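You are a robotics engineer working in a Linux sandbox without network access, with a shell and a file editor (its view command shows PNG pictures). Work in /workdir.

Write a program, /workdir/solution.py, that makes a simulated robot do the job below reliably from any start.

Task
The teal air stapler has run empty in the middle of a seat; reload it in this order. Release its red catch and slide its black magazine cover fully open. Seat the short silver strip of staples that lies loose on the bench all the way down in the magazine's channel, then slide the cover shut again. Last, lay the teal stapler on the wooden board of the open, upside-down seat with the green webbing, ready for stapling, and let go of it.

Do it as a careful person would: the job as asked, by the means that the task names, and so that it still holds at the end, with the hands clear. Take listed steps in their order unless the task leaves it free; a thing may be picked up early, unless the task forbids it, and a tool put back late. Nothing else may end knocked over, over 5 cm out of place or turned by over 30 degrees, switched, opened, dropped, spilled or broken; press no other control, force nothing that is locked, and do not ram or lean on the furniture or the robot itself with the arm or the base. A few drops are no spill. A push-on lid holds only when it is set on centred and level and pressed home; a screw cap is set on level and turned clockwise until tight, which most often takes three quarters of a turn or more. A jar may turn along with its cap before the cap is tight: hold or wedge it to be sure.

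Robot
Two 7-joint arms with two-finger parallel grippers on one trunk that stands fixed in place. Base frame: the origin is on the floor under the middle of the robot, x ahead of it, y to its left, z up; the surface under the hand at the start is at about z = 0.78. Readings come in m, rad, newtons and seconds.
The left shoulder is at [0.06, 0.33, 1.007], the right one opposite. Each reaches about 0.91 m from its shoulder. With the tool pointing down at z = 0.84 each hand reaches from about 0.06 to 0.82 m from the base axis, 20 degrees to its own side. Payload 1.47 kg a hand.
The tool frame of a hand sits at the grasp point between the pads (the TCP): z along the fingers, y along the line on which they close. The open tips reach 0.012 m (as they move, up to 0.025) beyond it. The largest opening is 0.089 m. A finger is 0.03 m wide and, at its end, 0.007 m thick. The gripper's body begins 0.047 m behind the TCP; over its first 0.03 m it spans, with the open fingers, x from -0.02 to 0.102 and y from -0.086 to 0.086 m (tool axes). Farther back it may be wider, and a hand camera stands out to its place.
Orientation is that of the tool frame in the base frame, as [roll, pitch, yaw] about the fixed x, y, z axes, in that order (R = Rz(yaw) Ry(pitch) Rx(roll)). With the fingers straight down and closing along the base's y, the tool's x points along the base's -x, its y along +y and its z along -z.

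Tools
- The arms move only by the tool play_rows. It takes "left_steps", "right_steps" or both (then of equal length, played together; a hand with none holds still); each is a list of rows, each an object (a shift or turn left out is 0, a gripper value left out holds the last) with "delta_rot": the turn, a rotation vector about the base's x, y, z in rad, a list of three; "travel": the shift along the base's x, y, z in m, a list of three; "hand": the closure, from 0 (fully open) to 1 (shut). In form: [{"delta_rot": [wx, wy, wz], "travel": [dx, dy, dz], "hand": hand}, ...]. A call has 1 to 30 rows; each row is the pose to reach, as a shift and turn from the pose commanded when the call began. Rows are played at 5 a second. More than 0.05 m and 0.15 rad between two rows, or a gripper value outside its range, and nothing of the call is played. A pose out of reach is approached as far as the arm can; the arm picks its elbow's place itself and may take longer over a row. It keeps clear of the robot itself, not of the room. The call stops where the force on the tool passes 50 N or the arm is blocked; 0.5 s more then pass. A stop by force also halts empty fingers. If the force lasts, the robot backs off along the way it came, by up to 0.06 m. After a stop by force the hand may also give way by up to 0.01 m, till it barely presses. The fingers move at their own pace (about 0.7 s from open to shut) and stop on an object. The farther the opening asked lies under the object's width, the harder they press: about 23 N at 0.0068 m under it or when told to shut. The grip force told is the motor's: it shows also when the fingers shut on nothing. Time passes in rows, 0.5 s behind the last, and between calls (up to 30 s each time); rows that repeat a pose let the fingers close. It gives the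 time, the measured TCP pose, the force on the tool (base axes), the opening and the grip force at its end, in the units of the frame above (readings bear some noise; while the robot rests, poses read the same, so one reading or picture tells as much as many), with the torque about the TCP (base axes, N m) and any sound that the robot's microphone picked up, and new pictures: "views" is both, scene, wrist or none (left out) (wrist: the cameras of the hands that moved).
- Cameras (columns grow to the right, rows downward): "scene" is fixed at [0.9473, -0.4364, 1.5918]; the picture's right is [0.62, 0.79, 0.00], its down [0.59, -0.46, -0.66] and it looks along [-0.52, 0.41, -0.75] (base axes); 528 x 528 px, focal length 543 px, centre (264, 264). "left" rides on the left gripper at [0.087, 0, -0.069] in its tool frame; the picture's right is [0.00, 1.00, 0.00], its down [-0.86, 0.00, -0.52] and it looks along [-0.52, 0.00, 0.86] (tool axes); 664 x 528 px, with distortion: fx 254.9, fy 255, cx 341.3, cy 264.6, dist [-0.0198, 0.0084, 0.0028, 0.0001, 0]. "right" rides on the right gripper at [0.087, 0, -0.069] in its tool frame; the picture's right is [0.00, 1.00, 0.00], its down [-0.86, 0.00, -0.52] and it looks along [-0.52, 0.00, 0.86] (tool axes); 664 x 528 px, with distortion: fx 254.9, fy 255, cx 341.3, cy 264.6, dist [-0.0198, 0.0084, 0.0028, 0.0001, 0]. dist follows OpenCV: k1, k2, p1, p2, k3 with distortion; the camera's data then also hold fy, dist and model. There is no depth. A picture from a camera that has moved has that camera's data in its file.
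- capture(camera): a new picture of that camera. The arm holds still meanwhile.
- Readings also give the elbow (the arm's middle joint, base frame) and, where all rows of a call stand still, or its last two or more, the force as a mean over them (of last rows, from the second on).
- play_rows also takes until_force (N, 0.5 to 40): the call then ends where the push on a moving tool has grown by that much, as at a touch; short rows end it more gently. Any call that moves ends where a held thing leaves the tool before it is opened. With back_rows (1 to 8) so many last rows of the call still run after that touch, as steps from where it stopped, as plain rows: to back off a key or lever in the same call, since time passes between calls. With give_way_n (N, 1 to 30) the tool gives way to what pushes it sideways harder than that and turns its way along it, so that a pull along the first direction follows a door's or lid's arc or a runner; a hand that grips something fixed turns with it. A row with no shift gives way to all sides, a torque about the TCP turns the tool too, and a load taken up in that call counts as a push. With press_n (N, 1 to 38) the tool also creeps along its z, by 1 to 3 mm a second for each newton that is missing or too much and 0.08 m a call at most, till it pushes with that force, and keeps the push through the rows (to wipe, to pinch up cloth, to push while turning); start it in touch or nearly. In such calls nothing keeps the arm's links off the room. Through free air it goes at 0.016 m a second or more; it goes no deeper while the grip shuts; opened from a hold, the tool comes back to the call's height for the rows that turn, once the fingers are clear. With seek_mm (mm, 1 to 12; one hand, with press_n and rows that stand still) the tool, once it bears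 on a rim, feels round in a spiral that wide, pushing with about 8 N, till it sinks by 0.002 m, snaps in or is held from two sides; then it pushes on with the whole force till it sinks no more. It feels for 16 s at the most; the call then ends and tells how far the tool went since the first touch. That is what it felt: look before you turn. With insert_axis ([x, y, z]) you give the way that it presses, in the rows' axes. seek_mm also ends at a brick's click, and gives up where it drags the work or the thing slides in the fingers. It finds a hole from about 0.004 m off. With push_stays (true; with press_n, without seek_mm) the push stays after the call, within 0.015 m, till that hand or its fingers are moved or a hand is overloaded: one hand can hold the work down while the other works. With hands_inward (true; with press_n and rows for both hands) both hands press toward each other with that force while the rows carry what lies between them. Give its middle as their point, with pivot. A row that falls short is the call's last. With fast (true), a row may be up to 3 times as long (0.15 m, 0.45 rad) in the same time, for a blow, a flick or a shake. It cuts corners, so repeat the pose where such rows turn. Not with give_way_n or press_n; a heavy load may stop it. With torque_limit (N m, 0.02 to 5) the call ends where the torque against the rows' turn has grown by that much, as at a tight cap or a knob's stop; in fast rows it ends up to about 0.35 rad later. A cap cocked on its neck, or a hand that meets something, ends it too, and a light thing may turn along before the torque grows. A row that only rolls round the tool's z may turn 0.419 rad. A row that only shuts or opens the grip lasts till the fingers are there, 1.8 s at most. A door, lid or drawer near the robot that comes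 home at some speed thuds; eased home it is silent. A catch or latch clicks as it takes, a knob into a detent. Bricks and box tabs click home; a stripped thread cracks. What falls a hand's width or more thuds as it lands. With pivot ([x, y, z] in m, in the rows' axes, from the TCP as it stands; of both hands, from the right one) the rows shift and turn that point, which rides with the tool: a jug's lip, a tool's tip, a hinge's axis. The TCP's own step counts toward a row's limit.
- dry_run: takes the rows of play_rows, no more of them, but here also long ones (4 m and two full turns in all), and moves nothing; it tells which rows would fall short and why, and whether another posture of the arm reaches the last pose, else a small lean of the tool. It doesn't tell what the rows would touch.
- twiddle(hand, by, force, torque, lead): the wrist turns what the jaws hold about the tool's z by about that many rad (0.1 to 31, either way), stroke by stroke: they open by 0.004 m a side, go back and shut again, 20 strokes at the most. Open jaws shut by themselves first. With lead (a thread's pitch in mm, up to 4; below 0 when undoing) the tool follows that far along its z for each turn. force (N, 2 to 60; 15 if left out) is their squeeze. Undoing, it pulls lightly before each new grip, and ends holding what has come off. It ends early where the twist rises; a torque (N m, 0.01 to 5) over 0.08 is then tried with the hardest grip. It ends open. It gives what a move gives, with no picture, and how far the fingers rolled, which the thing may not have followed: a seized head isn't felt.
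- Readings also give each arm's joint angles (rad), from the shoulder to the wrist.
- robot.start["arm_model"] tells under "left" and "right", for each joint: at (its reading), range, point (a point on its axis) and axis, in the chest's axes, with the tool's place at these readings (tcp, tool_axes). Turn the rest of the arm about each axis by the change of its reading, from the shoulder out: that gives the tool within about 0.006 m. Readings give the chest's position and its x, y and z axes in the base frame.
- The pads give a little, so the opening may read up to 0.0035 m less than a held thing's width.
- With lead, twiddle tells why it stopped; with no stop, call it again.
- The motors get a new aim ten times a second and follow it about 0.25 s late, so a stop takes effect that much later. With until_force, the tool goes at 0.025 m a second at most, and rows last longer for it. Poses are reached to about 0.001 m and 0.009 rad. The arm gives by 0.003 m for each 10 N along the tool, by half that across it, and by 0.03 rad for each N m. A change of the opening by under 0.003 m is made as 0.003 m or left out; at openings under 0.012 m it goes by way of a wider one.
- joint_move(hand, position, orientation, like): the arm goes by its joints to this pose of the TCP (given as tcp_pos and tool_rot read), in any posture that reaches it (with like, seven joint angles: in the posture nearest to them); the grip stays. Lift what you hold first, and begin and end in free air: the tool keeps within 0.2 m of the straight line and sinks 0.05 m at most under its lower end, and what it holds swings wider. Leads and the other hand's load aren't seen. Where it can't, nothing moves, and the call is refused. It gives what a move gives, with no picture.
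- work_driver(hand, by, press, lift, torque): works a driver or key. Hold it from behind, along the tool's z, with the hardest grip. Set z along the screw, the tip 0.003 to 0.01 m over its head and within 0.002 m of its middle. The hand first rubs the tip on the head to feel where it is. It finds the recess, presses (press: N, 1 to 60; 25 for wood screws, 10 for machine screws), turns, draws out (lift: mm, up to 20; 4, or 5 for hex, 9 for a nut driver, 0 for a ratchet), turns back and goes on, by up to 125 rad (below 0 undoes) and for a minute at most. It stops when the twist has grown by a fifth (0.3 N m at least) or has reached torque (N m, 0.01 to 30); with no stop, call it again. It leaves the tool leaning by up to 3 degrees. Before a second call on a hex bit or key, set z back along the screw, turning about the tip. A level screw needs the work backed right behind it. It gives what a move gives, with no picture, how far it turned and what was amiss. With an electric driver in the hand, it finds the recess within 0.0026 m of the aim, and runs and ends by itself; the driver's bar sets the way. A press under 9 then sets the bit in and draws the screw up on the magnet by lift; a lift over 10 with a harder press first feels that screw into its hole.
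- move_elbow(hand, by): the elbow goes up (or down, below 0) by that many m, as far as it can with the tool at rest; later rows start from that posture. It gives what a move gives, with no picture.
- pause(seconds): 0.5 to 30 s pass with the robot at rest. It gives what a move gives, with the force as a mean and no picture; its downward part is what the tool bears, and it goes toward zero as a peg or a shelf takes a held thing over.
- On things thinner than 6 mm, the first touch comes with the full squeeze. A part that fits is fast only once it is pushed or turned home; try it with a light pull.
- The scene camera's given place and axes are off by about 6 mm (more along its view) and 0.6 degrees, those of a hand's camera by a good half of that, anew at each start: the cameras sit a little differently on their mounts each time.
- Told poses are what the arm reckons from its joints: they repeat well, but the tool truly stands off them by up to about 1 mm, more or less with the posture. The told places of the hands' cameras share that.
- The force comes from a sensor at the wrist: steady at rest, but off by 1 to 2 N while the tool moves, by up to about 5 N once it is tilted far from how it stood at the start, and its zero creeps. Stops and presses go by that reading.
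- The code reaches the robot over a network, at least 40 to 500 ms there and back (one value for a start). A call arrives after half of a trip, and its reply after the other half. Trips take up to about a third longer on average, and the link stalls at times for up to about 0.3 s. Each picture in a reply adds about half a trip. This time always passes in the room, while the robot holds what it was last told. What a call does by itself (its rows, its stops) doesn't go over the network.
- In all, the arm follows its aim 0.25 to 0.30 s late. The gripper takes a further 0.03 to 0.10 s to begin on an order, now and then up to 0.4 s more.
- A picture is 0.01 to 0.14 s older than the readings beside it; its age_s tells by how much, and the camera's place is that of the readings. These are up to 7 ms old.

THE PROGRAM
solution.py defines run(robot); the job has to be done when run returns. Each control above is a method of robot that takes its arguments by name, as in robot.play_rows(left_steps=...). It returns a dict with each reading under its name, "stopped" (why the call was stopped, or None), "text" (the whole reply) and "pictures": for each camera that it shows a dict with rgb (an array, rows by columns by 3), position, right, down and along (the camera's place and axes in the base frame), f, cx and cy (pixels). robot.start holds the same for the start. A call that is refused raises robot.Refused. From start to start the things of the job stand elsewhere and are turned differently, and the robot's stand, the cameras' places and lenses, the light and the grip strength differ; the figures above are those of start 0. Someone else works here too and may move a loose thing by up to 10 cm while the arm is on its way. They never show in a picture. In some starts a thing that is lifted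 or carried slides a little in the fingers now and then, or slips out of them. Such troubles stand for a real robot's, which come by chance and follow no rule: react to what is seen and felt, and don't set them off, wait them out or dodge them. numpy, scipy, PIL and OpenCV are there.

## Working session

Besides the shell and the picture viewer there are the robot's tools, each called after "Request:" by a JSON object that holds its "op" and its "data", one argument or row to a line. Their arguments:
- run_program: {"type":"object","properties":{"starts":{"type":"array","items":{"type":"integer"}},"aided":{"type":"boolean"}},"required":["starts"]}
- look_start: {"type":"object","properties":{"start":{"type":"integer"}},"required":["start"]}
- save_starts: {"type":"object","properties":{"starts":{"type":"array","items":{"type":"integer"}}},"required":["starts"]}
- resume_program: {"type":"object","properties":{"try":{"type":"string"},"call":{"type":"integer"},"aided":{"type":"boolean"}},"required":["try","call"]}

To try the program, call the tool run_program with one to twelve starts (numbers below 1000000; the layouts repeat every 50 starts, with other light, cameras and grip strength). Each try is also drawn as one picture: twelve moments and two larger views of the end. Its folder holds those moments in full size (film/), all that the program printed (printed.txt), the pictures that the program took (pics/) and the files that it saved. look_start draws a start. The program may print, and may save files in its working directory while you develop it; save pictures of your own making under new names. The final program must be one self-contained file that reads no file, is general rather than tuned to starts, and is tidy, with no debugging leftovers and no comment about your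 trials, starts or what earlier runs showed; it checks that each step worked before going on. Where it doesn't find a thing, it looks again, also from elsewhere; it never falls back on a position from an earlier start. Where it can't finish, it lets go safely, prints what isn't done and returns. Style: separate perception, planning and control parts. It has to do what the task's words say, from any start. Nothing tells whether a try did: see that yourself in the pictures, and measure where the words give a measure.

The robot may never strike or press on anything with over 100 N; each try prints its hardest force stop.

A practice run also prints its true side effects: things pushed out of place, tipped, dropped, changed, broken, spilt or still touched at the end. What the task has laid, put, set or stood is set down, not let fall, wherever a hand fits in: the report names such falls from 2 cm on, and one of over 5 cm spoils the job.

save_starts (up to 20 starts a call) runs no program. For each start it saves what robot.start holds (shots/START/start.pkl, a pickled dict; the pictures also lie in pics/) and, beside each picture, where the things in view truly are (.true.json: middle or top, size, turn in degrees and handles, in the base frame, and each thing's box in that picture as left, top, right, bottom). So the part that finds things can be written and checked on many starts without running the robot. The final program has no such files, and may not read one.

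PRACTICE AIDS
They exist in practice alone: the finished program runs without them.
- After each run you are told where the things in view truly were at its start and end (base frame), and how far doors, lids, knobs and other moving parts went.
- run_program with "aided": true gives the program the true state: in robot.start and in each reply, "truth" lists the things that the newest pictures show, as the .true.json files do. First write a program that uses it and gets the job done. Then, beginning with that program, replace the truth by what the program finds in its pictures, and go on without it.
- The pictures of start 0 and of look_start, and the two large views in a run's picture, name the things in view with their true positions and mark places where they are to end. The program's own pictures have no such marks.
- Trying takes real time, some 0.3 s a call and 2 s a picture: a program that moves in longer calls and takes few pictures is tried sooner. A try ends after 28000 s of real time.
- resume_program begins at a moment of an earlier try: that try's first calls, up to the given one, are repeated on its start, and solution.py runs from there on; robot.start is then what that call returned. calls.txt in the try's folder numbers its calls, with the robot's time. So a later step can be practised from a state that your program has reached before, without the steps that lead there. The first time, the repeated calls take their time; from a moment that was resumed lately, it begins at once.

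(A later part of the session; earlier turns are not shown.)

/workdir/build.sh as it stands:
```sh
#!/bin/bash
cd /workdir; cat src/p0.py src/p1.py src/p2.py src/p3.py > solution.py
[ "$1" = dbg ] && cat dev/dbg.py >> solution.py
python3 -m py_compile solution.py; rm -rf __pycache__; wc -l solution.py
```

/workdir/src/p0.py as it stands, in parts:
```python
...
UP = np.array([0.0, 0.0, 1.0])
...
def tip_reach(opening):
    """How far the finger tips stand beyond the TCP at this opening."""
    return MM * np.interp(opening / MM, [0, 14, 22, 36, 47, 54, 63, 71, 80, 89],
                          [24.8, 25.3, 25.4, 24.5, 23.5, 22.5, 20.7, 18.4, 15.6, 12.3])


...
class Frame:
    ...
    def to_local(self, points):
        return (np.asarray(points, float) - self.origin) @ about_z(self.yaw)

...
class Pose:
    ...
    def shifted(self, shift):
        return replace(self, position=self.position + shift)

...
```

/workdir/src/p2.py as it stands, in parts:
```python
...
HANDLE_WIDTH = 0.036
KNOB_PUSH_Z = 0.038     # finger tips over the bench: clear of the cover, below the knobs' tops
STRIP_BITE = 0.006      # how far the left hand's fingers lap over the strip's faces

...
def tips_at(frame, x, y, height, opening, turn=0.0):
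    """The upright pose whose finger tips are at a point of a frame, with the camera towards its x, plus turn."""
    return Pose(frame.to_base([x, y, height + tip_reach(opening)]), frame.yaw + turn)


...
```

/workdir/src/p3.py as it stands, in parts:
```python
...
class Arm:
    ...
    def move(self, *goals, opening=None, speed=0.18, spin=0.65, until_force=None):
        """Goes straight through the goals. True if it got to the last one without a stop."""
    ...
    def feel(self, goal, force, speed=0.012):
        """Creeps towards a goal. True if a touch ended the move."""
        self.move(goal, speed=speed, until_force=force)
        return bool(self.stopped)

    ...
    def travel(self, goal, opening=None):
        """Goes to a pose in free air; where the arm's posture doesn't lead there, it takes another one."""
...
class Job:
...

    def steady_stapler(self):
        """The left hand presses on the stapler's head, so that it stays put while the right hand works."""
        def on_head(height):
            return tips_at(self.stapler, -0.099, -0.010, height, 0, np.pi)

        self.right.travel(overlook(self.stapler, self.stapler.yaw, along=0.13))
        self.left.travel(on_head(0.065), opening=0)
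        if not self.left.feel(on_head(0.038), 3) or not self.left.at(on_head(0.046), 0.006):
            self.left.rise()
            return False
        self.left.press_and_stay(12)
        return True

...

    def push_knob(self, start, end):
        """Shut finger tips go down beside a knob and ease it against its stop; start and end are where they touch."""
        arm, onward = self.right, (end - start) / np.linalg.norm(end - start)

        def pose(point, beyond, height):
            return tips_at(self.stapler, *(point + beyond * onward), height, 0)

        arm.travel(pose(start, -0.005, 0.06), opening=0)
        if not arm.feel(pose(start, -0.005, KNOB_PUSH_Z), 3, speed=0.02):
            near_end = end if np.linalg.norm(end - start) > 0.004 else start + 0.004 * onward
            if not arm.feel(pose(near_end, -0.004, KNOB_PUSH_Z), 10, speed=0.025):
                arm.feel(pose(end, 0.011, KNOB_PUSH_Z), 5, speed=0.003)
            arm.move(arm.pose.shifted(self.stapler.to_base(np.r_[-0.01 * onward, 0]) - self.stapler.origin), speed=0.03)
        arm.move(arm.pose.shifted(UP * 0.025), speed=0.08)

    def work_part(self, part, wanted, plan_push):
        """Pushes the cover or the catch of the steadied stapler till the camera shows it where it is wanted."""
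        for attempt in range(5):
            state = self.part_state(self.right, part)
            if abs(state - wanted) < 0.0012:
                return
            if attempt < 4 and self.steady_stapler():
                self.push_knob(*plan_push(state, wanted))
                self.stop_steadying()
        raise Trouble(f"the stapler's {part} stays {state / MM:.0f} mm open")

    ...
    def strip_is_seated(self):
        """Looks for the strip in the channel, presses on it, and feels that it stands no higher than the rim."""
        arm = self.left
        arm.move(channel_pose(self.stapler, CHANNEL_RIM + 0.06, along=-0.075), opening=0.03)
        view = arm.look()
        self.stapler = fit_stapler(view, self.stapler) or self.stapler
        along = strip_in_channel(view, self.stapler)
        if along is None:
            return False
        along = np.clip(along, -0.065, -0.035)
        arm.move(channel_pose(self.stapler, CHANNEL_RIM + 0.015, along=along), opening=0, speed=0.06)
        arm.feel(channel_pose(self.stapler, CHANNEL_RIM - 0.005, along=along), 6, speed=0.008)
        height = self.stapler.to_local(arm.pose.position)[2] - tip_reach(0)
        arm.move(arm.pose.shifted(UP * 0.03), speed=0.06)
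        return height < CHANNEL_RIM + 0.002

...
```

Request:
{"op": "run_program", "data": {
  "starts": [6,19,7,24],
  "aided": true
}}

```text
start 6: the program ran to its end; ended at 147 s after 74 calls; force stops 0; side effects: none; picture: runs/018_start6/film.png
truly, at the start (base frame, m): magazine cover middle [0.599, -0.11, 0.813], slid to 0.0 (shut 0.0, open 0.095); staple strip middle [0.66, -0.34, 0.783], turned -28.0 degrees; teal stapler magazine top [0.546, -0.108, 0.797], turned -1.0 degrees; air stapler middle [0.607, -0.161, 0.803], turned -1.0 degrees; board of the open seat top [0.574, 0.308, 0.85], turned -121.0 degrees; loose thread middle [0.469, 0.045, 0.781]; stapler trigger middle [0.558, -0.144, 0.803], turned to -0.0 degrees (shut 0.0, open 17.0); seat cover edge middle [0.569, 0.31, 0.841], its own corners [[0.505, 0.628, 0.882], [0.251, 0.213, 0.882], [0.64, 0.012, 0.885], [0.869, 0.388, 0.886]], 36% lying open; loose thread middle [0.578, 0.0, 0.781]; open seat middle [0.572, 0.305, 0.817], turned -121.0 degrees; air hose middle [0.473, -0.27, 0.694]; teal stapler catch middle [0.674, -0.135, 0.816], slid to -0.0 (shut 0.0, open 0.01); seat wadding middle [0.379, 0.421, 0.841], its own corners [[0.455, 0.57, 0.852], [0.281, 0.3, 0.854], [0.281, 0.243, 0.829], [0.493, 0.589, 0.829]], 86% lying open; loose thread middle [0.789, -0.247, 0.781]
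truly, at the end (base frame, m): magazine cover middle [0.499, -0.173, 0.813], slid to 0.0 (shut 0.0, open 0.095); staple strip middle [0.66, -0.34, 0.783], turned -28.0 degrees; teal stapler magazine top [0.5, -0.12, 0.797], turned -91.0 degrees; air stapler middle [0.448, -0.181, 0.803], turned -91.0 degrees; board of the open seat top [0.574, 0.308, 0.85], turned -121.0 degrees; stapler trigger middle [0.465, -0.132, 0.803], turned to -0.0 degrees (shut 0.0, open 17.0); teal stapler catch middle [0.466, -0.249, 0.816], slid to 0.0075 (shut 0.0, open 0.01); seat wadding middle [0.379, 0.421, 0.841], its own corners [[0.455, 0.57, 0.852], [0.281, 0.3, 0.854], [0.281, 0.243, 0.829], [0.493, 0.589, 0.829]], 86% lying open; loose thread middle [0.469, 0.045, 0.781]; seat cover edge middle [0.569, 0.31, 0.841], its own corners [[0.505, 0.628, 0.882], [0.251, 0.213, 0.882], [0.64, 0.012, 0.885], [0.869, 0.388, 0.886]], 36% lying open; open seat middle [0.572, 0.305, 0.817], turned -121.0 degrees; loose thread middle [0.739, 0.0, 0.781]; loose thread middle [0.789, -0.247, 0.781]
truly, parts that move: magazine cover slides from 0 (shut) to 95 (open) mm: 0 at the start, 0 to 0 on the way, 0 at the end; stapler trigger turns from 0 (shut) to 17 (open) degrees: -0 at the start, -0 to -0 on the way, -0 at the end; teal stapler catch slides from 0 (shut) to 10 (open) mm: -0 at the start, -0 to 10 on the way, 7.5 at the end
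Done: find the things.
Done: put the stapler where both hands reach it.
Stopped: the stapler's catch stays 7 mm open. Not done: release the catch; open the cover; seat the strip; shut the cover; lay the stapler on the board.

start 19: the program ran to its end; ended at 283 s after 129 calls; force stops 0; side effects: none; picture: runs/018_start19/film.png
truly, at the start (base frame, m): magazine cover middle [0.439, -0.139, 0.813], slid to 0.0 (shut 0.0, open 0.095); staple strip middle [0.61, -0.29, 0.783], turned -28.0 degrees; teal stapler magazine top [0.434, -0.191, 0.797], turned 84.0 degrees; air stapler middle [0.491, -0.135, 0.803], turned 84.0 degrees; board of the open seat top [0.524, 0.358, 0.85], turned -121.0 degrees; loose thread middle [0.42, 0.095, 0.781]; loose thread middle [0.528, 0.05, 0.781]; teal stapler catch middle [0.471, -0.065, 0.816], slid to -0.0 (shut 0.0, open 0.01); stapler trigger middle [0.47, -0.182, 0.803], turned to -0.0 degrees (shut 0.0, open 17.0); seat cover edge middle [0.519, 0.36, 0.841], its own corners [[0.455, 0.678, 0.882], [0.201, 0.263, 0.882], [0.59, 0.062, 0.885], [0.819, 0.438, 0.886]], 36% lying open; open seat middle [0.522, 0.355, 0.817], turned -121.0 degrees; loose thread middle [0.749, 0.145, 0.781]; seat wadding middle [0.329, 0.471, 0.841], its own corners [[0.405, 0.62, 0.852], [0.231, 0.35, 0.854], [0.231, 0.293, 0.829], [0.443, 0.639, 0.829]], 86% lying open; loose thread middle [0.739, -0.197, 0.781]; loose thread middle [0.681, -0.413, 0.781]; flat screwdriver middle [0.717, -0.324, 0.791], turned 132.0 degrees
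truly, at the end (base frame, m): magazine cover middle [0.701, 0.312, 0.883], slid to 0.0 (shut 0.0, open 0.095); teal stapler magazine top [0.728, 0.357, 0.867], turned -121.0 degrees; air stapler middle [0.653, 0.33, 0.873], turned -121.0 degrees; board of the open seat top [0.524, 0.358, 0.85], turned -121.0 degrees; seat cover edge middle [0.519, 0.36, 0.84], its own corners [[0.455, 0.678, 0.882], [0.203, 0.263, 0.882], [0.585, 0.065, 0.884], [0.819, 0.438, 0.886]], 39% lying open; seat wadding middle [0.329, 0.471, 0.841], its own corners [[0.405, 0.62, 0.852], [0.231, 0.35, 0.854], [0.231, 0.293, 0.829], [0.443, 0.639, 0.829]], 86% lying open; open seat middle [0.522, 0.355, 0.817], turned -121.0 degrees; teal stapler catch middle [0.633, 0.264, 0.886], slid to 0.01 (shut 0.0, open 0.01); stapler trigger middle [0.692, 0.365, 0.873], turned to -0.0 degrees (shut 0.0, open 17.0); loose thread middle [0.681, -0.413, 0.781]; seat standing on its edge middle [0.601, -0.782, 1.022], turned -57.0 degrees; flat screwdriver middle [0.717, -0.324, 0.791], turned 132.0 degrees
truly, parts that move: magazine cover slides from 0 (shut) to 95 (open) mm: 0 at the start, 0 to 95 on the way, 0 at the end; teal stapler catch slides from 0 (shut) to 10 (open) mm: -0 at the start, -0 to 10 on the way, 10 at the end; stapler trigger turns from 0 (shut) to 17 (open) degrees: -0 at the start, -0 to -0 on the way, -0 at the end
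Done: find the things.
Done: put the stapler where both hands reach it.
Done: release the catch.
Done: open the cover.
Done: seat the strip.
Done: shut the cover.
Done: lay the stapler on the board.

start 7: the program ran to its end; ended at 260 s after 127 calls; force stops 0; side effects: none; picture: runs/018_start7/film.png
truly, at the start (base frame, m): magazine cover middle [0.61, -0.366, 0.813], slid to 0.0 (shut 0.0, open 0.095); staple strip middle [0.71, -0.39, 0.783], turned -28.0 degrees; teal stapler magazine top [0.617, -0.314, 0.797], turned -98.0 degrees; air stapler middle [0.558, -0.369, 0.803], turned -98.0 degrees; board of the open seat top [0.624, 0.258, 0.85], turned -121.0 degrees; teal stapler catch middle [0.576, -0.439, 0.816], slid to -0.0 (shut 0.0, open 0.01); stapler trigger middle [0.58, -0.322, 0.803], turned to -0.0 degrees (shut 0.0, open 17.0); loose thread middle [0.519, -0.005, 0.781]; loose thread middle [0.628, -0.05, 0.781]; seat cover edge middle [0.619, 0.26, 0.841], its own corners [[0.555, 0.578, 0.882], [0.301, 0.163, 0.882], [0.69, -0.038, 0.885], [0.919, 0.338, 0.886]], 36% lying open
truly, at the end (base frame, m): magazine cover middle [0.804, 0.213, 0.883], slid to 0.0 (shut 0.0, open 0.095); teal stapler magazine top [0.831, 0.259, 0.867], turned -120.0 degrees; air stapler middle [0.755, 0.23, 0.873], turned -120.0 degrees; board of the open seat top [0.624, 0.258, 0.85], turned -121.0 degrees; seat wadding middle [0.429, 0.371, 0.841], its own corners [[0.505, 0.52, 0.852], [0.331, 0.25, 0.854], [0.331, 0.193, 0.829], [0.542, 0.539, 0.829]], 86% lying open; seat cover edge middle [0.62, 0.262, 0.841], its own corners [[0.555, 0.578, 0.882], [0.299, 0.164, 0.881], [0.692, -0.035, 0.885], [0.919, 0.338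, 0.886]], 37% lying open; open seat middle [0.622, 0.255, 0.817], turned -121.0 degrees; teal stapler catch middle [0.737, 0.164, 0.886], slid to 0.0096 (shut 0.0, open 0.01); air hose middle [0.477, -0.152, 0.716]; stapler trigger middle [0.794, 0.266, 0.873], turned to -0.0 degrees (shut 0.0, open 17.0)
truly, parts that move: magazine cover slides from 0 (shut) to 95 (open) mm: 0 at the start, 0 to 95 on the way, 0 at the end; teal stapler catch slides from 0 (shut) to 10 (open) mm: -0 at the start, -0 to 10 on the way, 9.6 at the end; stapler trigger turns from 0 (shut) to 17 (open) degrees: -0 at the start, -0 to -0 on the way, -0 at the end
Done: find the things.
Done: put the stapler where both hands reach it.
Done: release the catch.
Done: open the cover.
Done: seat the strip.
Done: shut the cover.
Done: lay the stapler on the board.

start 24: the program ran to its end; ended at 279 s after 129 calls; force stops 0; side effects: none; picture: runs/018_start24/film.png
truly, at the start (base frame, m): magazine cover middle [0.541, -0.281, 0.813], slid to 0.0 (shut 0.0, open 0.095); staple strip middle [0.71, -0.34, 0.783], turned -28.0 degrees; teal stapler magazine top [0.539, -0.228, 0.797], turned -88.0 degrees; air stapler middle [0.491, -0.293, 0.803], turned -88.0 degrees; board of the open seat top [0.624, 0.308, 0.85], turned -121.0 degrees; loose thread middle [0.519, 0.045, 0.781]; loose thread middle [0.628, 0.0, 0.781]; stapler trigger middle [0.504, -0.242, 0.803], turned to -0.0 degrees (shut 0.0, open 17.0); teal stapler catch middle [0.521, -0.358, 0.816], slid to -0.0 (shut 0.0, open 0.01); seat cover edge middle [0.619, 0.31, 0.841], its own corners [[0.555, 0.628, 0.882], [0.301, 0.213, 0.882], [0.69, 0.012, 0.885], [0.919, 0.388, 0.886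]], 36% lying open; open seat middle [0.622, 0.305, 0.817], turned -121.0 degrees
truly, at the end (base frame, m): magazine cover middle [0.803, 0.263, 0.883], slid to 0.0 (shut 0.0, open 0.095); teal stapler magazine top [0.83, 0.308, 0.867], turned -120.0 degrees; air stapler middle [0.755, 0.281, 0.873], turned -120.0 degrees; board of the open seat top [0.624, 0.308, 0.85], turned -121.0 degrees; seat wadding middle [0.429, 0.421, 0.841], its own corners [[0.505, 0.57, 0.852], [0.331, 0.3, 0.854], [0.331, 0.243, 0.829], [0.543, 0.589, 0.829]], 86% lying open; seat cover edge middle [0.621, 0.313, 0.84], its own corners [[0.555, 0.628, 0.882], [0.299, 0.214, 0.881], [0.692, 0.018, 0.885], [0.919, 0.388, 0.886]], 38% lying open; open seat middle [0.622, 0.305, 0.817], turned -121.0 degrees; teal stapler catch middle [0.736, 0.214, 0.886], slid to 0.0091 (shut 0.0, open 0.01); stapler trigger middle [0.793, 0.316, 0.873], turned to -0.0 degrees (shut 0.0, open 17.0)
truly, parts that move: magazine cover slides from 0 (shut) to 95 (open) mm: 0 at the start, 0 to 95 on the way, 0 at the end; stapler trigger turns from 0 (shut) to 17 (open) degrees: -0 at the start, -0 to -0 on the way, -0 at the end; teal stapler catch slides from 0 (shut) to 10 (open) mm: -0 at the start, -0 to 10 on the way, 9.1 at the end
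Done: find the things.
Done: put the stapler where both hands reach it.
Done: release the catch.
Done: open the cover.
Done: seat the strip.
Done: shut the cover.
Done: lay the stapler on the board.
```

```bash
cd /workdir; python3 dev/tr.py 018; python3 dev/tr.py 018_start6 0 400 | grep 'push_knob\|stapler True' | cut -c1-170
```

```text
== 018_start19
@8       turn_to_work 186.14724247165432
@186       strip_in_channel ((-0.05549999999999995), {'name': 'staple strip', 'centre': [0.501, -0.13, 0.803], 'size': [0.04, 0.012, 0.006], 'yaw': -93.0, 'tilt': 90, 'foot_top_z': [0.797, 0.809]})
@260       droop_in_hand ((5.000000000000001), 3)
== 018_start24
@0       calibrate None
@18       turn_to_work -2.2653256352795386
@183       strip_in_channel ((-0.05699999999999995), {'name': 'staple strip', 'centre': [0.531, -0.124, 0.803], 'size': [0.04, 0.012, 0.006], 'yaw': -91.0, 'tilt': 90, 'foot_top_z': [0.797, 0.809]})
@255       droop_in_hand ((6.999999999999999), 0)
== 018_start6
@8       turn_to_work -88.70885829181537
== 018_start7
@8       turn_to_work 7.474610502723285
@171       strip_in_channel ((-0.05799999999999995), {'name': 'staple strip', 'centre': [0.529, -0.126, 0.803], 'size': [0.04, 0.012, 0.006], 'yaw': -91.0, 'tilt': 90, 'foot_top_z': [0.797, 0.809]})
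  208.0 push_knob play r [0.5245, -0.2466, 0.8428] h-92 w0.0 F [1.4, -0.9, 0.1] TOUCH ['heard: thud']
@239       droop_in_hand ((9.5), 2)
      stapler True [ 0.6068 -0.1617  0.78  ] -1.1 cover 0.3 catch -0.1 ([30, 36, 34, 51], [32, 36, 34, 61]) ('TRUE', [0.607, -0.161, 0.803], -1.0, 0, 0.0, -0.0)
      stapler True [ 0.6066 -0.1617  0.78  ] -1.2 cover None catch -0.1 ([24, 31, 54, 5], [27, 31, 55, 16]) ('TRUE', [0.607, -0.161, 0.803], -1.0, 0, 0.0, -0.0)
      stapler True [ 0.4498 -0.181   0.78  ] -89.9 cover 0.5 catch -0.0 ([34, 39, 34, 51], [34, 39, 34, 56]) ('TRUE', [0.451, -0.18, 0.803], -90.0, 0, 0.0, 0.0)
      stapler True [ 0.4498 -0.1808  0.78  ] -89.9 cover 0.1 catch -0.0 ([33, 39, 33, 51], [33, 39, 33, 56]) ('TRUE', [0.451, -0.18, 0.803], -90.0, 0, 0.0, 0.0)
  53.5 push_knob play r [0.493, -0.2484, 0.8646] h-90 w0.0 F [0.2, -0.6, -0.3]
  55.3 push_knob play r [0.4927, -0.2488, 0.843] h-90 w0.0 F [-0.1, -0.1, -0.1]
  56.5 push_knob play r [0.4826, -0.2491, 0.8431] h-90 w0.0 F [1.8, -0.4, -0.5]
  60.9 push_knob play r [0.4745, -0.2493, 0.8429] h-90 w0.0 F [1.2, -0.8, -0.6] TOUCH
  61.9 push_knob play r [0.4842, -0.2481, 0.8424] h-90 w0.0 F [0.1, -0.1, -0.2]
  62.9 push_knob play r [0.4843, -0.2481, 0.8676] h-90 w0.0 F [0.3, -0.3, 0.0]
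      stapler True [ 0.4472 -0.1818  0.78  ] -91.1 cover 0.4 catch 8.0 ([35, 39, 33, 52], [35, 39, 33, 56]) ('TRUE', [0.448, -0.181, 0.803], -91.0, 0, 0.0, 0.0079)
  83.6 push_knob play r [0.4814, -0.2502, 0.8651] h-91 w0.0 F [-0.3, -0.2, -0.2]
  85.8 push_knob play r [0.4809, -0.25, 0.8424] h-91 w0.0 F [0.1, 0.1, 0.0] TOUCH
  86.8 push_knob play r [0.4812, -0.2511, 0.8675] h-91 w0.0 F [0.1, -0.7, -0.5]
      stapler True [ 0.4475 -0.1818  0.78  ] -91.1 cover 0.2 catch 7.7 ([34, 39, 34, 52], [34, 39, 34, 56]) ('TRUE', [0.448, -0.181, 0.803], -91.0, 0, 0.0, 0.0078)
 107.5 push_knob play r [0.4822, -0.249, 0.8657] h-91 w0.0 F [0.0, 0.4, -0.9]
 109.6 push_knob play r [0.481, -0.2514, 0.8425] h-91 w0.0 F [0.0, 0.0, 0.2] TOUCH
 110.6 push_knob play r [0.4814, -0.2516, 0.867] h-91 w0.0 F [-0.2, 0.0, -0.3]
      stapler True [ 0.4472 -0.1815  0.78  ] -91.1 cover 0.3 catch 7.6 ([34, 39, 34, 55], [34, 39, 34, 55]) ('TRUE', [0.448, -0.181, 0.803], -91.0, 0, 0.0, 0.0075)
 131.3 push_knob play r [0.4816, -0.2506, 0.8654] h-91 w0.0 F [0.0, 0.0, -0.2]
 133.4 push_knob play r [0.4811, -0.2491, 0.8425] h-91 w0.0 F [-0.2, -0.1, -0.1] TOUCH
 134.4 push_knob play r [0.4811, -0.2496, 0.8671] h-91 w0.0 F [-0.1, 0.3, -0.2]
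      stapler True [ 0.4471 -0.1819  0.78  ] -91.1 cover 0.2 catch 7.4 ([34, 39, 34, 52], [34, 39, 34, 56]) ('TRUE', [0.448, -0.181, 0.803], -91.0, 0, 0.0, 0.0075)
```

```bash
cd /workdir && python3 - <<'E'
p=open('src/p3.py').read()
a=p.index("    def push_knob(self"); b=p.index("    def work_part(")
p=p[:a]+'''    def push_knob(self, start, end):
        """Shut finger tips go down beside a knob and ease it against its stop; start and end are where they touch."""
        arm, onward = self.right, (end - start) / np.linalg.norm(end - start)

        def pose(point, beyond, height):
            return tips_at(self.stapler, *(point + beyond * onward), height, 0)

        arm.travel(pose(start, -0.005, 0.052), opening=0)
        touched = arm.feel(pose(start, -0.005, 0.028), 3)
        height = self.tip_height(arm) + 0.002
        if touched and height < KNOB_TOP - 0.003:
            arm.move(pose(start, -0.005, height))
            if not arm.feel(pose(end, -0.004, height), 10, speed=0.025):
                arm.feel(pose(end, 0.011, height), 5, speed=0.003)
            arm.move(pose(self.stapler.to_local(arm.pose.position)[:2], -0.008, height + 0.003), speed=0.03)
        arm.move(arm.pose.shifted(UP * 0.025), speed=0.08)

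'''+p[b:]
p=p.replace('''    def steady_stapler(self):''','''    def tip_height(self, arm):
        """How high an upright hand's finger tips are over the stapler's underside."""
        return self.stapler.to_local(arm.pose.position)[2] - tip_reach(arm.opening)

    def steady_stapler(self):''')
p=p.replace("height = self.stapler.to_local(arm.pose.position)[2] - tip_reach(0)\n","height = self.tip_height(arm)\n")
open('src/p3.py','w').write(p)
p=open('src/p2.py').read()
p=p.replace("KNOB_PUSH_Z = 0.038     # finger tips over the bench: clear of the cover, below the knobs' tops\n","KNOB_TOP = 0.044        # of catch and cover\n")
open('src/p2.py','w').write(p)
E
./build.sh dbg
```

```text
1364 solution.py
```

Request:
{"op": "run_program", "data": {
  "starts": [6,1,2,4,5,8,9,10],
  "aided": true
}}

```text
start 6: the program ran to its end; ended at 266 s after 144 calls; force stops 0; side effects: none; picture: runs/019_start6/film.png
truly, at the start (base frame, m): magazine cover middle [0.599, -0.11, 0.813], slid to 0.0 (shut 0.0, open 0.095); staple strip middle [0.66, -0.34, 0.783], turned -28.0 degrees; teal stapler magazine top [0.546, -0.108, 0.797], turned -1.0 degrees; air stapler middle [0.607, -0.161, 0.803], turned -1.0 degrees; board of the open seat top [0.574, 0.308, 0.85], turned -121.0 degrees; loose thread middle [0.469, 0.045, 0.781]; stapler trigger middle [0.558, -0.144, 0.803], turned to -0.0 degrees (shut 0.0, open 17.0); seat cover edge middle [0.569, 0.31, 0.841], its own corners [[0.505, 0.628, 0.882], [0.251, 0.213, 0.882], [0.64, 0.012, 0.885], [0.869, 0.388, 0.886]], 36% lying open; loose thread middle [0.578, 0.0, 0.781]; open seat middle [0.572, 0.305, 0.817], turned -121.0 degrees; air hose middle [0.473, -0.27, 0.694]; teal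 stapler catch middle [0.674, -0.135, 0.816], slid to -0.0 (shut 0.0, open 0.01); seat wadding middle [0.379, 0.421, 0.841], its own corners [[0.455, 0.57, 0.852], [0.281, 0.3, 0.854], [0.281, 0.243, 0.829], [0.493, 0.589, 0.829]], 86% lying open; loose thread middle [0.789, -0.247, 0.781]
truly, at the end (base frame, m): magazine cover middle [0.751, 0.263, 0.883], slid to -0.0 (shut 0.0, open 0.095); teal stapler magazine top [0.778, 0.308, 0.867], turned -121.0 degrees; air stapler middle [0.702, 0.281, 0.873], turned -121.0 degrees; board of the open seat top [0.574, 0.308, 0.85], turned -121.0 degrees; seat wadding middle [0.379, 0.421, 0.841], its own corners [[0.455, 0.57, 0.852], [0.281, 0.3, 0.854], [0.281, 0.243, 0.829], [0.493, 0.589, 0.829]], 86% lying open; seat cover edge middle [0.571, 0.313, 0.84], its own corners [[0.505, 0.628, 0.882], [0.249, 0.214, 0.881], [0.642, 0.016, 0.885], [0.869, 0.388, 0.886]], 38% lying open; open seat middle [0.572, 0.305, 0.817], turned -121.0 degrees; teal stapler catch middle [0.682, 0.215, 0.886], slid to 0.01 (shut 0.0, open 0.01); stapler trigger middle [0.741, 0.316, 0.873], turned to -0.0 degrees (shut 0.0, open 17.0)
truly, parts that move: magazine cover slides from 0 (shut) to 95 (open) mm: 0 at the start, 0 to 95 on the way, -0 at the end; stapler trigger turns from 0 (shut) to 17 (open) degrees: -0 at the start, -0 to -0 on the way, -0 at the end; teal stapler catch slides from 0 (shut) to 10 (open) mm: -0 at the start, -0 to 10 on the way, 10 at the end
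Done: find the things.
The stapler slipped out of the hand.
Done: put the stapler where both hands reach it.
Done: release the catch.
Done: open the cover.
Done: seat the strip.
Done: shut the cover.
Done: lay the stapler on the board.

start 1: the program ran to its end; ended at 260 s after 132 calls; force stops 0; side effects: none; picture: runs/019_start1/film.png
truly, at the start (base frame, m): magazine cover middle [0.506, -0.203, 0.813], slid to 0.0 (shut 0.0, open 0.095); staple strip middle [0.66, -0.34, 0.783], turned -28.0 degrees; teal stapler magazine top [0.558, -0.193, 0.797], turned -170.0 degrees; air stapler middle [0.488, -0.154, 0.803], turned -170.0 degrees; board of the open seat top [0.574, 0.308, 0.85], turned -121.0 degrees; teal stapler catch middle [0.426, -0.193, 0.816], slid to -0.0 (shut 0.0, open 0.01); stapler trigger middle [0.539, -0.161, 0.803], turned to -0.0 degrees (shut 0.0, open 17.0); loose thread middle [0.469, 0.045, 0.781]; loose thread middle [0.578, 0.0, 0.781]; seat cover edge middle [0.569, 0.31, 0.841], its own corners [[0.505, 0.628, 0.882], [0.251, 0.213, 0.882], [0.64, 0.012, 0.885], [0.869, 0.388, 0.886]], 36% lying open; open seat middle [0.572, 0.305, 0.817], turned -121.0 degrees; seat wadding middle [0.379, 0.421, 0.841], its own corners [[0.455, 0.57, 0.852], [0.281, 0.3, 0.854], [0.281, 0.243, 0.829], [0.493, 0.589, 0.829]], 86% lying open; loose thread middle [0.731, -0.463, 0.781]
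truly, at the end (base frame, m): magazine cover middle [0.752, 0.263, 0.883], slid to 0.0 (shut 0.0, open 0.095); teal stapler magazine top [0.78, 0.308, 0.867], turned -121.0 degrees; air stapler middle [0.704, 0.282, 0.873], turned -121.0 degrees; board of the open seat top [0.574, 0.308, 0.85], turned -121.0 degrees; seat wadding middle [0.379, 0.421, 0.841], its own corners [[0.455, 0.57, 0.852], [0.281, 0.3, 0.854], [0.281, 0.243, 0.829], [0.493, 0.589, 0.829]], 86% lying open; seat cover edge middle [0.569, 0.309, 0.84], its own corners [[0.505, 0.628, 0.882], [0.251, 0.213, 0.882], [0.638, 0.016, 0.885], [0.869, 0.388, 0.886]], 37% lying open; open seat middle [0.572, 0.305, 0.817], turned -121.0 degrees; teal stapler catch middle [0.684, 0.215, 0.886], slid to 0.01 (shut 0.0, open 0.01); stapler trigger middle [0.743, 0.316, 0.873], turned to -0.0 degrees (shut 0.0, open 17.0)
truly, parts that move: magazine cover slides from 0 (shut) to 95 (open) mm: 0 at the start, 0 to 95 on the way, 0 at the end; teal stapler catch slides from 0 (shut) to 10 (open) mm: -0 at the start, -0 to 10 on the way, 10 at the end; stapler trigger turns from 0 (shut) to 17 (open) degrees: -0 at the start, -0 to -0 on the way, -0 at the end
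Done: find the things.
Done: put the stapler where both hands reach it.
Done: release the catch.
Done: open the cover.
Done: seat the strip.
Done: shut the cover.
Done: lay the stapler on the board.

start 2: the program ran to its end; ended at 273 s after 132 calls; force stops 0; side effects: none; picture: runs/019_start2/film.png
truly, at the start (base frame, m): magazine cover middle [0.524, -0.335, 0.813], slid to 0.0 (shut 0.0, open 0.095); staple strip middle [0.66, -0.34, 0.783], turned -28.0 degrees; teal stapler magazine top [0.551, -0.291, 0.797], turned -121.0 degrees; air stapler middle [0.475, -0.317, 0.803], turned -121.0 degrees; board of the open seat top [0.574, 0.308, 0.85], turned -121.0 degrees; teal stapler catch middle [0.463, -0.388, 0.816], slid to -0.0 (shut 0.0, open 0.01); stapler trigger middle [0.514, -0.283, 0.803], turned to -0.0 degrees (shut 0.0, open 17.0); loose thread middle [0.469, 0.045, 0.781]; loose thread middle [0.578, 0.0, 0.781]; loose thread middle [0.731, -0.463, 0.781]; seat cover edge middle [0.569, 0.31, 0.841], its own corners [[0.505, 0.628, 0.882], [0.251, 0.213, 0.882], [0.64, 0.012, 0.885], [0.869, 0.388, 0.886]], 36% lying open; open seat middle [0.572, 0.305, 0.817], turned -121.0 degrees; seat standing on its edge middle [0.651, -0.832, 1.022], turned -57.0 degrees; flat screwdriver middle [0.767, -0.374, 0.791], turned 132.0 degrees
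truly, at the end (base frame, m): magazine cover middle [0.751, 0.264, 0.883], slid to 0.0 (shut 0.0, open 0.095); teal stapler magazine top [0.778, 0.309, 0.867], turned -121.0 degrees; air stapler middle [0.702, 0.282, 0.873], turned -121.0 degrees; board of the open seat top [0.574, 0.308, 0.85], turned -121.0 degrees; seat wadding middle [0.379, 0.421, 0.841], its own corners [[0.455, 0.57, 0.852], [0.281, 0.3, 0.854], [0.281, 0.243, 0.829], [0.493, 0.589, 0.829]], 86% lying open; seat cover edge middle [0.569, 0.309, 0.84], its own corners [[0.505, 0.628, 0.882], [0.251, 0.213, 0.882], [0.638, 0.017, 0.885], [0.869, 0.388, 0.886]], 37% lying open; open seat middle [0.572, 0.305, 0.817], turned -121.0 degrees; teal stapler catch middle [0.683, 0.216, 0.886], slid to 0.01 (shut 0.0, open 0.01); stapler trigger middle [0.741, 0.317, 0.873], turned to -0.0 degrees (shut 0.0, open 17.0); loose thread middle [0.731, -0.463, 0.781]
truly, parts that move: magazine cover slides from 0 (shut) to 95 (open) mm: 0 at the start, 0 to 95 on the way, 0 at the end; teal stapler catch slides from 0 (shut) to 10 (open) mm: -0 at the start, -0 to 10 on the way, 10 at the end; stapler trigger turns from 0 (shut) to 17 (open) degrees: -0 at the start, -0 to -0 on the way, -0 at the end
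Done: find the things.
Done: put the stapler where both hands reach it.
Done: release the catch.
Done: open the cover.
Done: seat the strip.
Done: shut the cover.
Done: lay the stapler on the board.

start 4: the program ran to its end; ended at 270 s after 129 calls; force stops 0; side effects: none; picture: runs/019_start4/film.png
truly, at the start (base frame, m): magazine cover middle [0.577, -0.231, 0.813], slid to 0.0 (shut 0.0, open 0.095); staple strip middle [0.71, -0.34, 0.783], turned -28.0 degrees; teal stapler magazine top [0.595, -0.182, 0.797], turned -111.0 degrees; air stapler middle [0.526, -0.222, 0.803], turned -111.0 degrees; board of the open seat top [0.624, 0.308, 0.85], turned -121.0 degrees; teal stapler catch middle [0.527, -0.294, 0.816], slid to -0.0 (shut 0.0, open 0.01); loose thread middle [0.519, 0.045, 0.781]; loose thread middle [0.628, 0.0, 0.781]; stapler trigger middle [0.558, -0.181, 0.803], turned to -0.0 degrees (shut 0.0, open 17.0); seat cover edge middle [0.619, 0.31, 0.841], its own corners [[0.555, 0.628, 0.882], [0.301, 0.213, 0.882], [0.69, 0.012, 0.885], [0.919, 0.388, 0.886]], 36% lying open; open seat middle [0.622, 0.305, 0.817], turned -121.0 degrees; loose thread middle [0.781, -0.463, 0.781]; seat wadding middle [0.429, 0.421, 0.841], its own corners [[0.505, 0.57, 0.852], [0.331, 0.3, 0.854], [0.331, 0.243, 0.829], [0.542, 0.589, 0.829]], 86% lying open; flat screwdriver middle [0.817, -0.374, 0.791], turned 132.0 degrees
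truly, at the end (base frame, m): magazine cover middle [0.801, 0.264, 0.883], slid to 0.0 (shut 0.0, open 0.095); teal stapler magazine top [0.828, 0.31, 0.867], turned -120.0 degrees; air stapler middle [0.753, 0.282, 0.873], turned -120.0 degrees; board of the open seat top [0.624, 0.308, 0.85], turned -121.0 degrees; seat wadding middle [0.429, 0.421, 0.841], its own corners [[0.505, 0.57, 0.852], [0.331, 0.3, 0.854], [0.331, 0.243, 0.829], [0.542, 0.589, 0.829]], 86% lying open; seat cover edge middle [0.62, 0.312, 0.84], its own corners [[0.555, 0.628, 0.882], [0.298, 0.213, 0.881], [0.692, 0.019, 0.885], [0.919, 0.388, 0.886]], 37% lying open; open seat middle [0.622, 0.305, 0.817], turned -121.0 degrees; teal stapler catch middle [0.734, 0.215, 0.886], slid to 0.01 (shut 0.0, open 0.01); stapler trigger middle [0.791, 0.317, 0.873], turned to -0.0 degrees (shut 0.0, open 17.0)
truly, parts that move: magazine cover slides from 0 (shut) to 95 (open) mm: 0 at the start, 0 to 95 on the way, 0 at the end; teal stapler catch slides from 0 (shut) to 10 (open) mm: -0 at the start, -0 to 10 on the way, 10 at the end; stapler trigger turns from 0 (shut) to 17 (open) degrees: -0 at the start, -0 to -0 on the way, -0 at the end
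Done: find the things.
Done: put the stapler where both hands reach it.
Done: release the catch.
Done: open the cover.
Done: seat the strip.
Done: shut the cover.
Done: lay the stapler on the board.

start 5: the program ran to its end; ended at 262 s after 134 calls; force stops 0; side effects: none; picture: runs/019_start5/film.png
truly, at the start (base frame, m): magazine cover middle [0.502, -0.39, 0.813], slid to 0.0 (shut 0.0, open 0.095); staple strip middle [0.66, -0.39, 0.783], turned -28.0 degrees; teal stapler magazine top [0.507, -0.338, 0.797], turned -96.0 degrees; air stapler middle [0.45, -0.394, 0.803], turned -96.0 degrees; board of the open seat top [0.574, 0.258, 0.85], turned -121.0 degrees; teal stapler catch middle [0.47, -0.464, 0.816], slid to -0.0 (shut 0.0, open 0.01); loose thread middle [0.469, -0.005, 0.781]; stapler trigger middle [0.471, -0.347, 0.803], turned to -0.0 degrees (shut 0.0, open 17.0); loose thread middle [0.578, -0.05, 0.781]; seat cover edge middle [0.569, 0.26, 0.841], its own corners [[0.505, 0.578, 0.882], [0.251, 0.163, 0.882], [0.64, -0.038, 0.885], [0.869, 0.338, 0.886]], 36% lying open; open seat middle [0.572, 0.255, 0.817], turned -121.0 degrees
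truly, at the end (base frame, m): magazine cover middle [0.754, 0.212, 0.883], slid to 0.0 (shut 0.0, open 0.095); teal stapler magazine top [0.781, 0.257, 0.867], turned -121.0 degrees; air stapler middle [0.705, 0.23, 0.873], turned -121.0 degrees; board of the open seat top [0.574, 0.258, 0.85], turned -121.0 degrees; seat wadding middle [0.379, 0.371, 0.841], its own corners [[0.455, 0.52, 0.852], [0.281, 0.25, 0.854], [0.281, 0.193, 0.829], [0.493, 0.539, 0.829]], 86% lying open; seat cover edge middle [0.571, 0.262, 0.84], its own corners [[0.505, 0.578, 0.882], [0.249, 0.164, 0.881], [0.642, -0.031, 0.885], [0.869, 0.338, 0.886]], 38% lying open; open seat middle [0.572, 0.255, 0.817], turned -121.0 degrees; teal stapler catch middle [0.685, 0.164, 0.886], slid to 0.01 (shut 0.0, open 0.01); stapler trigger middle [0.744, 0.264, 0.873], turned to -0.0 degrees (shut 0.0, open 17.0); air hose middle [0.427, -0.154, 0.715]
truly, parts that move: magazine cover slides from 0 (shut) to 95 (open) mm: 0 at the start, 0 to 95 on the way, 0 at the end; teal stapler catch slides from 0 (shut) to 10 (open) mm: -0 at the start, -0 to 10 on the way, 10 at the end; stapler trigger turns from 0 (shut) to 17 (open) degrees: -0 at the start, -0 to -0 on the way, -0 at the end
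Done: find the things.
Done: put the stapler where both hands reach it.
Done: release the catch.
Done: open the cover.
Done: seat the strip.
Done: shut the cover.
Done: lay the stapler on the board.

start 8: the program ran to its end; ended at 280 s after 132 calls; force stops 0; side effects: none; picture: runs/019_start8/film.png
truly, at the start (base frame, m): magazine cover middle [0.444, -0.202, 0.813], slid to 0.0 (shut 0.0, open 0.095); staple strip middle [0.61, -0.34, 0.783], turned -28.0 degrees; teal stapler magazine top [0.45, -0.149, 0.797], turned -96.0 degrees; air stapler middle [0.393, -0.206, 0.803], turned -96.0 degrees; board of the open seat top [0.524, 0.308, 0.85], turned -121.0 degrees; teal stapler catch middle [0.413, -0.275, 0.816], slid to -0.0 (shut 0.0, open 0.01); stapler trigger middle [0.413, -0.158, 0.803], turned to -0.0 degrees (shut 0.0, open 17.0); loose thread middle [0.419, 0.045, 0.781]; loose thread middle [0.528, 0.0, 0.781]; loose thread middle [0.681, -0.463, 0.781]; seat cover edge middle [0.519, 0.31, 0.841], its own corners [[0.455, 0.628, 0.882], [0.201, 0.213, 0.882], [0.59, 0.012, 0.885], [0.819, 0.388, 0.886]], 36% lying open; loose thread middle [0.739, -0.247, 0.781]; open seat middle [0.522, 0.305, 0.817], turned -121.0 degrees; flat screwdriver middle [0.717, -0.374, 0.791], turned 132.0 degrees; loose thread middle [0.689, 0.0, 0.781]; loose thread middle [0.797, -0.219, 0.781]
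truly, at the end (base frame, m): magazine cover middle [0.701, 0.263, 0.883], slid to 0.0 (shut 0.0, open 0.095); teal stapler magazine top [0.728, 0.308, 0.867], turned -121.0 degrees; air stapler middle [0.652, 0.281, 0.873], turned -121.0 degrees; board of the open seat top [0.524, 0.308, 0.85], turned -121.0 degrees; seat wadding middle [0.329, 0.421, 0.841], its own corners [[0.405, 0.57, 0.852], [0.231, 0.3, 0.854], [0.231, 0.243, 0.829], [0.443, 0.589, 0.829]], 86% lying open; seat cover edge middle [0.519, 0.31, 0.84], its own corners [[0.455, 0.628, 0.882], [0.2, 0.213, 0.881], [0.59, 0.018, 0.885], [0.819, 0.388, 0.886]], 36% lying open; open seat middle [0.522, 0.305, 0.817], turned -121.0 degrees; teal stapler catch middle [0.632, 0.215, 0.886], slid to 0.01 (shut 0.0, open 0.01); stapler trigger middle [0.691, 0.316, 0.873], turned to -0.0 degrees (shut 0.0, open 17.0); flat screwdriver middle [0.717, -0.374, 0.791], turned 132.0 degrees; seat standing on its edge middle [0.601, -0.832, 1.022], turned -57.0 degrees
truly, parts that move: magazine cover slides from 0 (shut) to 95 (open) mm: 0 at the start, 0 to 95 on the way, 0 at the end; teal stapler catch slides from 0 (shut) to 10 (open) mm: -0 at the start, -0 to 10 on the way, 10 at the end; stapler trigger turns from 0 (shut) to 17 (open) degrees: -0 at the start, -0 to -0 on the way, -0 at the end
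Done: find the things.
Done: put the stapler where both hands reach it.
Done: release the catch.
Done: open the cover.
Done: seat the strip.
Done: shut the cover.
Done: lay the stapler on the board.

start 9: the program ran to its end; ended at 284 s after 130 calls; force stops 0; side effects: none; picture: runs/019_start9/film.png
truly, at the start (base frame, m): magazine cover middle [0.456, -0.393, 0.813], slid to 0.0 (shut 0.0, open 0.095); staple strip middle [0.61, -0.34, 0.783], turned -28.0 degrees; teal stapler magazine top [0.49, -0.353, 0.797], turned -130.0 degrees; air stapler middle [0.411, -0.367, 0.803], turned -130.0 degrees; board of the open seat top [0.524, 0.308, 0.85], turned -121.0 degrees; loose thread middle [0.528, 0.0, 0.781]; loose thread middle [0.419, 0.045, 0.781]; teal stapler catch middle [0.388, -0.436, 0.816], slid to -0.0 (shut 0.0, open 0.01); stapler trigger middle [0.455, -0.34, 0.803], turned to -0.0 degrees (shut 0.0, open 17.0); loose thread middle [0.739, -0.247, 0.781]; seat standing on its edge middle [0.601, -0.832, 1.022], turned -57.0 degrees; seat cover edge middle [0.519, 0.31, 0.841], its own corners [[0.455, 0.628, 0.882], [0.201, 0.213, 0.882], [0.59, 0.012, 0.885], [0.819, 0.388, 0.886]], 36% lying open; loose thread middle [0.797, -0.219, 0.781]
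truly, at the end (base frame, m): magazine cover middle [0.704, 0.259, 0.883], slid to 0.0 (shut 0.0, open 0.095); teal stapler magazine top [0.731, 0.304, 0.867], turned -121.0 degrees; air stapler middle [0.655, 0.277, 0.873], turned -121.0 degrees; board of the open seat top [0.524, 0.308, 0.85], turned -121.0 degrees; seat wadding middle [0.329, 0.421, 0.841], its own corners [[0.405, 0.57, 0.852], [0.231, 0.3, 0.854], [0.231, 0.243, 0.829], [0.443, 0.589, 0.829]], 86% lying open; seat cover edge middle [0.518, 0.309, 0.84], its own corners [[0.455, 0.628, 0.882], [0.202, 0.213, 0.882], [0.587, 0.016, 0.885], [0.819, 0.388, 0.886]], 38% lying open; open seat middle [0.522, 0.305, 0.817], turned -121.0 degrees; teal stapler catch middle [0.635, 0.211, 0.886], slid to 0.01 (shut 0.0, open 0.01); stapler trigger middle [0.694, 0.312, 0.873], turned to -0.0 degrees (shut 0.0, open 17.0); flat screwdriver middle [0.717, -0.374, 0.791], turned 132.0 degrees; seat standing on its edge middle [0.601, -0.832, 1.022], turned -57.0 degrees; air hose middle [0.385, -0.129, 0.715]
truly, parts that move: magazine cover slides from 0 (shut) to 95 (open) mm: 0 at the start, 0 to 95 on the way, 0 at the end; teal stapler catch slides from 0 (shut) to 10 (open) mm: -0 at the start, -0 to 10 on the way, 10 at the end; stapler trigger turns from 0 (shut) to 17 (open) degrees: -0 at the start, -0 to -0 on the way, -0 at the end
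Done: find the things.
Done: put the stapler where both hands reach it.
Done: release the catch.
Done: open the cover.
Done: seat the strip.
Done: shut the cover.
Done: lay the stapler on the board.

start 10: the program ran to its end; ended at 288 s after 129 calls; force stops 0; side effects: none; picture: runs/019_start10/film.png
truly, at the start (base frame, m): magazine cover middle [0.486, -0.148, 0.813], slid to 0.0 (shut 0.0, open 0.095); staple strip middle [0.66, -0.34, 0.783], turned -28.0 degrees; teal stapler magazine top [0.486, -0.096, 0.797], turned -90.0 degrees; air stapler middle [0.435, -0.158, 0.803], turned -90.0 degrees; board of the open seat top [0.574, 0.308, 0.85], turned -121.0 degrees; loose thread middle [0.469, 0.045, 0.781]; loose thread middle [0.578, 0.0, 0.781]; stapler trigger middle [0.45, -0.108, 0.803], turned to -0.0 degrees (shut 0.0, open 17.0); seat cover edge middle [0.569, 0.31, 0.841], its own corners [[0.505, 0.628, 0.882], [0.251, 0.213, 0.882], [0.64, 0.012, 0.885], [0.869, 0.388, 0.886]], 36% lying open; teal stapler catch middle [0.462, -0.225, 0.816], slid to -0.0 (shut 0.0, open 0.01); open seat middle [0.572, 0.305, 0.817], turned -121.0 degrees; seat wadding middle [0.379, 0.421, 0.841], its own corners [[0.455, 0.57, 0.852], [0.281, 0.3, 0.854], [0.281, 0.243, 0.829], [0.493, 0.589, 0.829]], 86% lying open
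truly, at the end (base frame, m): magazine cover middle [0.752, 0.263, 0.883], slid to 0.0 (shut 0.0, open 0.095); teal stapler magazine top [0.778, 0.309, 0.867], turned -120.0 degrees; air stapler middle [0.703, 0.28, 0.873], turned -120.0 degrees; board of the open seat top [0.574, 0.308, 0.85], turned -121.0 degrees; seat wadding middle [0.379, 0.421, 0.841], its own corners [[0.455, 0.57, 0.852], [0.281, 0.3, 0.854], [0.281, 0.243, 0.829], [0.493, 0.589, 0.829]], 86% lying open; seat cover edge middle [0.571, 0.312, 0.84], its own corners [[0.505, 0.628, 0.882], [0.249, 0.214, 0.881], [0.642, 0.019, 0.885], [0.869, 0.388, 0.886]], 38% lying open; open seat middle [0.572, 0.305, 0.817], turned -121.0 degrees; teal stapler catch middle [0.684, 0.214, 0.886], slid to 0.01 (shut 0.0, open 0.01); stapler trigger middle [0.741, 0.316, 0.873], turned to -0.0 degrees (shut 0.0, open 17.0)
truly, parts that move: magazine cover slides from 0 (shut) to 95 (open) mm: 0 at the start, 0 to 95 on the way, 0 at the end; stapler trigger turns from 0 (shut) to 17 (open) degrees: -0 at the start, -0 to -0 on the way, -0 at the end; teal stapler catch slides from 0 (shut) to 10 (open) mm: -0 at the start, -0 to 10 on the way, 10 at the end
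Done: find the things.
Done: put the stapler where both hands reach it.
Done: release the catch.
Done: open the cover.
Done: seat the strip.
Done: shut the cover.
Done: lay the stapler on the board.
```

```bash
cd /workdir; python3 dev/tr.py 019
```

```text
== 019_start1
@8       turn_to_work 80.05839275937856
@166       strip_in_channel ((-0.059499999999999956), {'name': 'staple strip', 'centre': [0.499, -0.126, 0.803], 'size': [0.04, 0.012, 0.006], 'yaw': -94.0, 'tilt': 90, 'foot_top_z': [0.797, 0.809]})
  205.3 push_knob play r [0.4909, -0.2494, 0.8391] h-94 w0.0 F [0.7, -1.2, -0.6] TOUCH ['heard: thud']
@237       droop_in_hand ((3.0), 4)
== 019_start10
@9       turn_to_work -0.02740594346756987
@183       strip_in_channel ((-0.057499999999999954), {'name': 'staple strip', 'centre': [0.499, -0.125, 0.803], 'size': [0.04, 0.012, 0.006], 'yaw': -94.0, 'tilt': 90, 'foot_top_z': [0.797, 0.809]})
  226.9 push_knob play r [0.4938, -0.2449, 0.8403] h-93 w0.0 F [-0.1, -1.6, 0.3] TOUCH ['heard: thud']
@262       droop_in_hand ((7.0), 0)
== 019_start2
@8       turn_to_work 31.348336194350026
@177       strip_in_channel ((-0.05549999999999995), {'name': 'staple strip', 'centre': [0.499, -0.127, 0.803], 'size': [0.04, 0.012, 0.006], 'yaw': -94.0, 'tilt': 90, 'foot_top_z': [0.797, 0.809]})
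  216.5 push_knob play r [0.4895, -0.2469, 0.8401] h-94 w0.0 F [0.5, -1.2, 0.1] TOUCH ['heard: thud']
@248       droop_in_hand ((4.5), 4)
== 019_start4
@8       turn_to_work 20.87583334498839
@175       strip_in_channel ((-0.057499999999999954), {'name': 'staple strip', 'centre': [0.529, -0.124, 0.803], 'size': [0.04, 0.012, 0.006], 'yaw': -92.0, 'tilt': 90, 'foot_top_z': [0.797, 0.809]})
@247       droop_in_hand ((4.5), 1)
== 019_start5
@8       turn_to_work 6.106066464668574
@169       strip_in_channel ((-0.05549999999999995), {'name': 'staple strip', 'centre': [0.5, -0.14, 0.803], 'size': [0.04, 0.012, 0.006], 'yaw': -92.0, 'tilt': 90, 'foot_top_z': [0.797, 0.809]})
  208.2 push_knob play r [0.4957, -0.2581, 0.84] h-92 w0.0 F [0.6, -1.5, 0.1] TOUCH ['heard: thud']
@239       droop_in_hand ((9.5), 0)
== 019_start6
@8       turn_to_work -88.70885829181537
   26.8 shift_stapler play r [0.5071, -0.1722, 0.8573] h-31 w0.0 F [1.0, 0.5, 0.4] stopped in row 6 (right hand): the held thing left the tool; the comma
@31       turn_to_work -75.11457345443921
@177       strip_in_channel ((-0.057999999999999954), {'name': 'staple strip', 'centre': [0.502, -0.126, 0.803], 'size': [0.04, 0.012, 0.006], 'yaw': -93.0, 'tilt': 90, 'foot_top_z': [0.797, 0.809]})
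  216.1 push_knob play r [0.4942, -0.2485, 0.8406] h-93 w0.0 F [0.0, -1.6, -0.6] TOUCH ['heard: thud']
@245       droop_in_hand ((6.000000000000001), 2)
== 019_start8
@8       turn_to_work 5.482603059961766
@182       strip_in_channel ((-0.057499999999999954), {'name': 'staple strip', 'centre': [0.5, -0.127, 0.803], 'size': [0.04, 0.012, 0.006], 'yaw': -92.0, 'tilt': 90, 'foot_top_z': [0.797, 0.809]})
@256       droop_in_hand ((5.000000000000001), 6)
== 019_start9
@8       turn_to_work 40.0379581111414
@183       strip_in_channel ((-0.05599999999999996), {'name': 'staple strip', 'centre': [0.502, -0.126, 0.803], 'size': [0.04, 0.012, 0.006], 'yaw': -93.0, 'tilt': 90, 'foot_top_z': [0.797, 0.809]})
@260       droop_in_hand ((6.5), 2)
```

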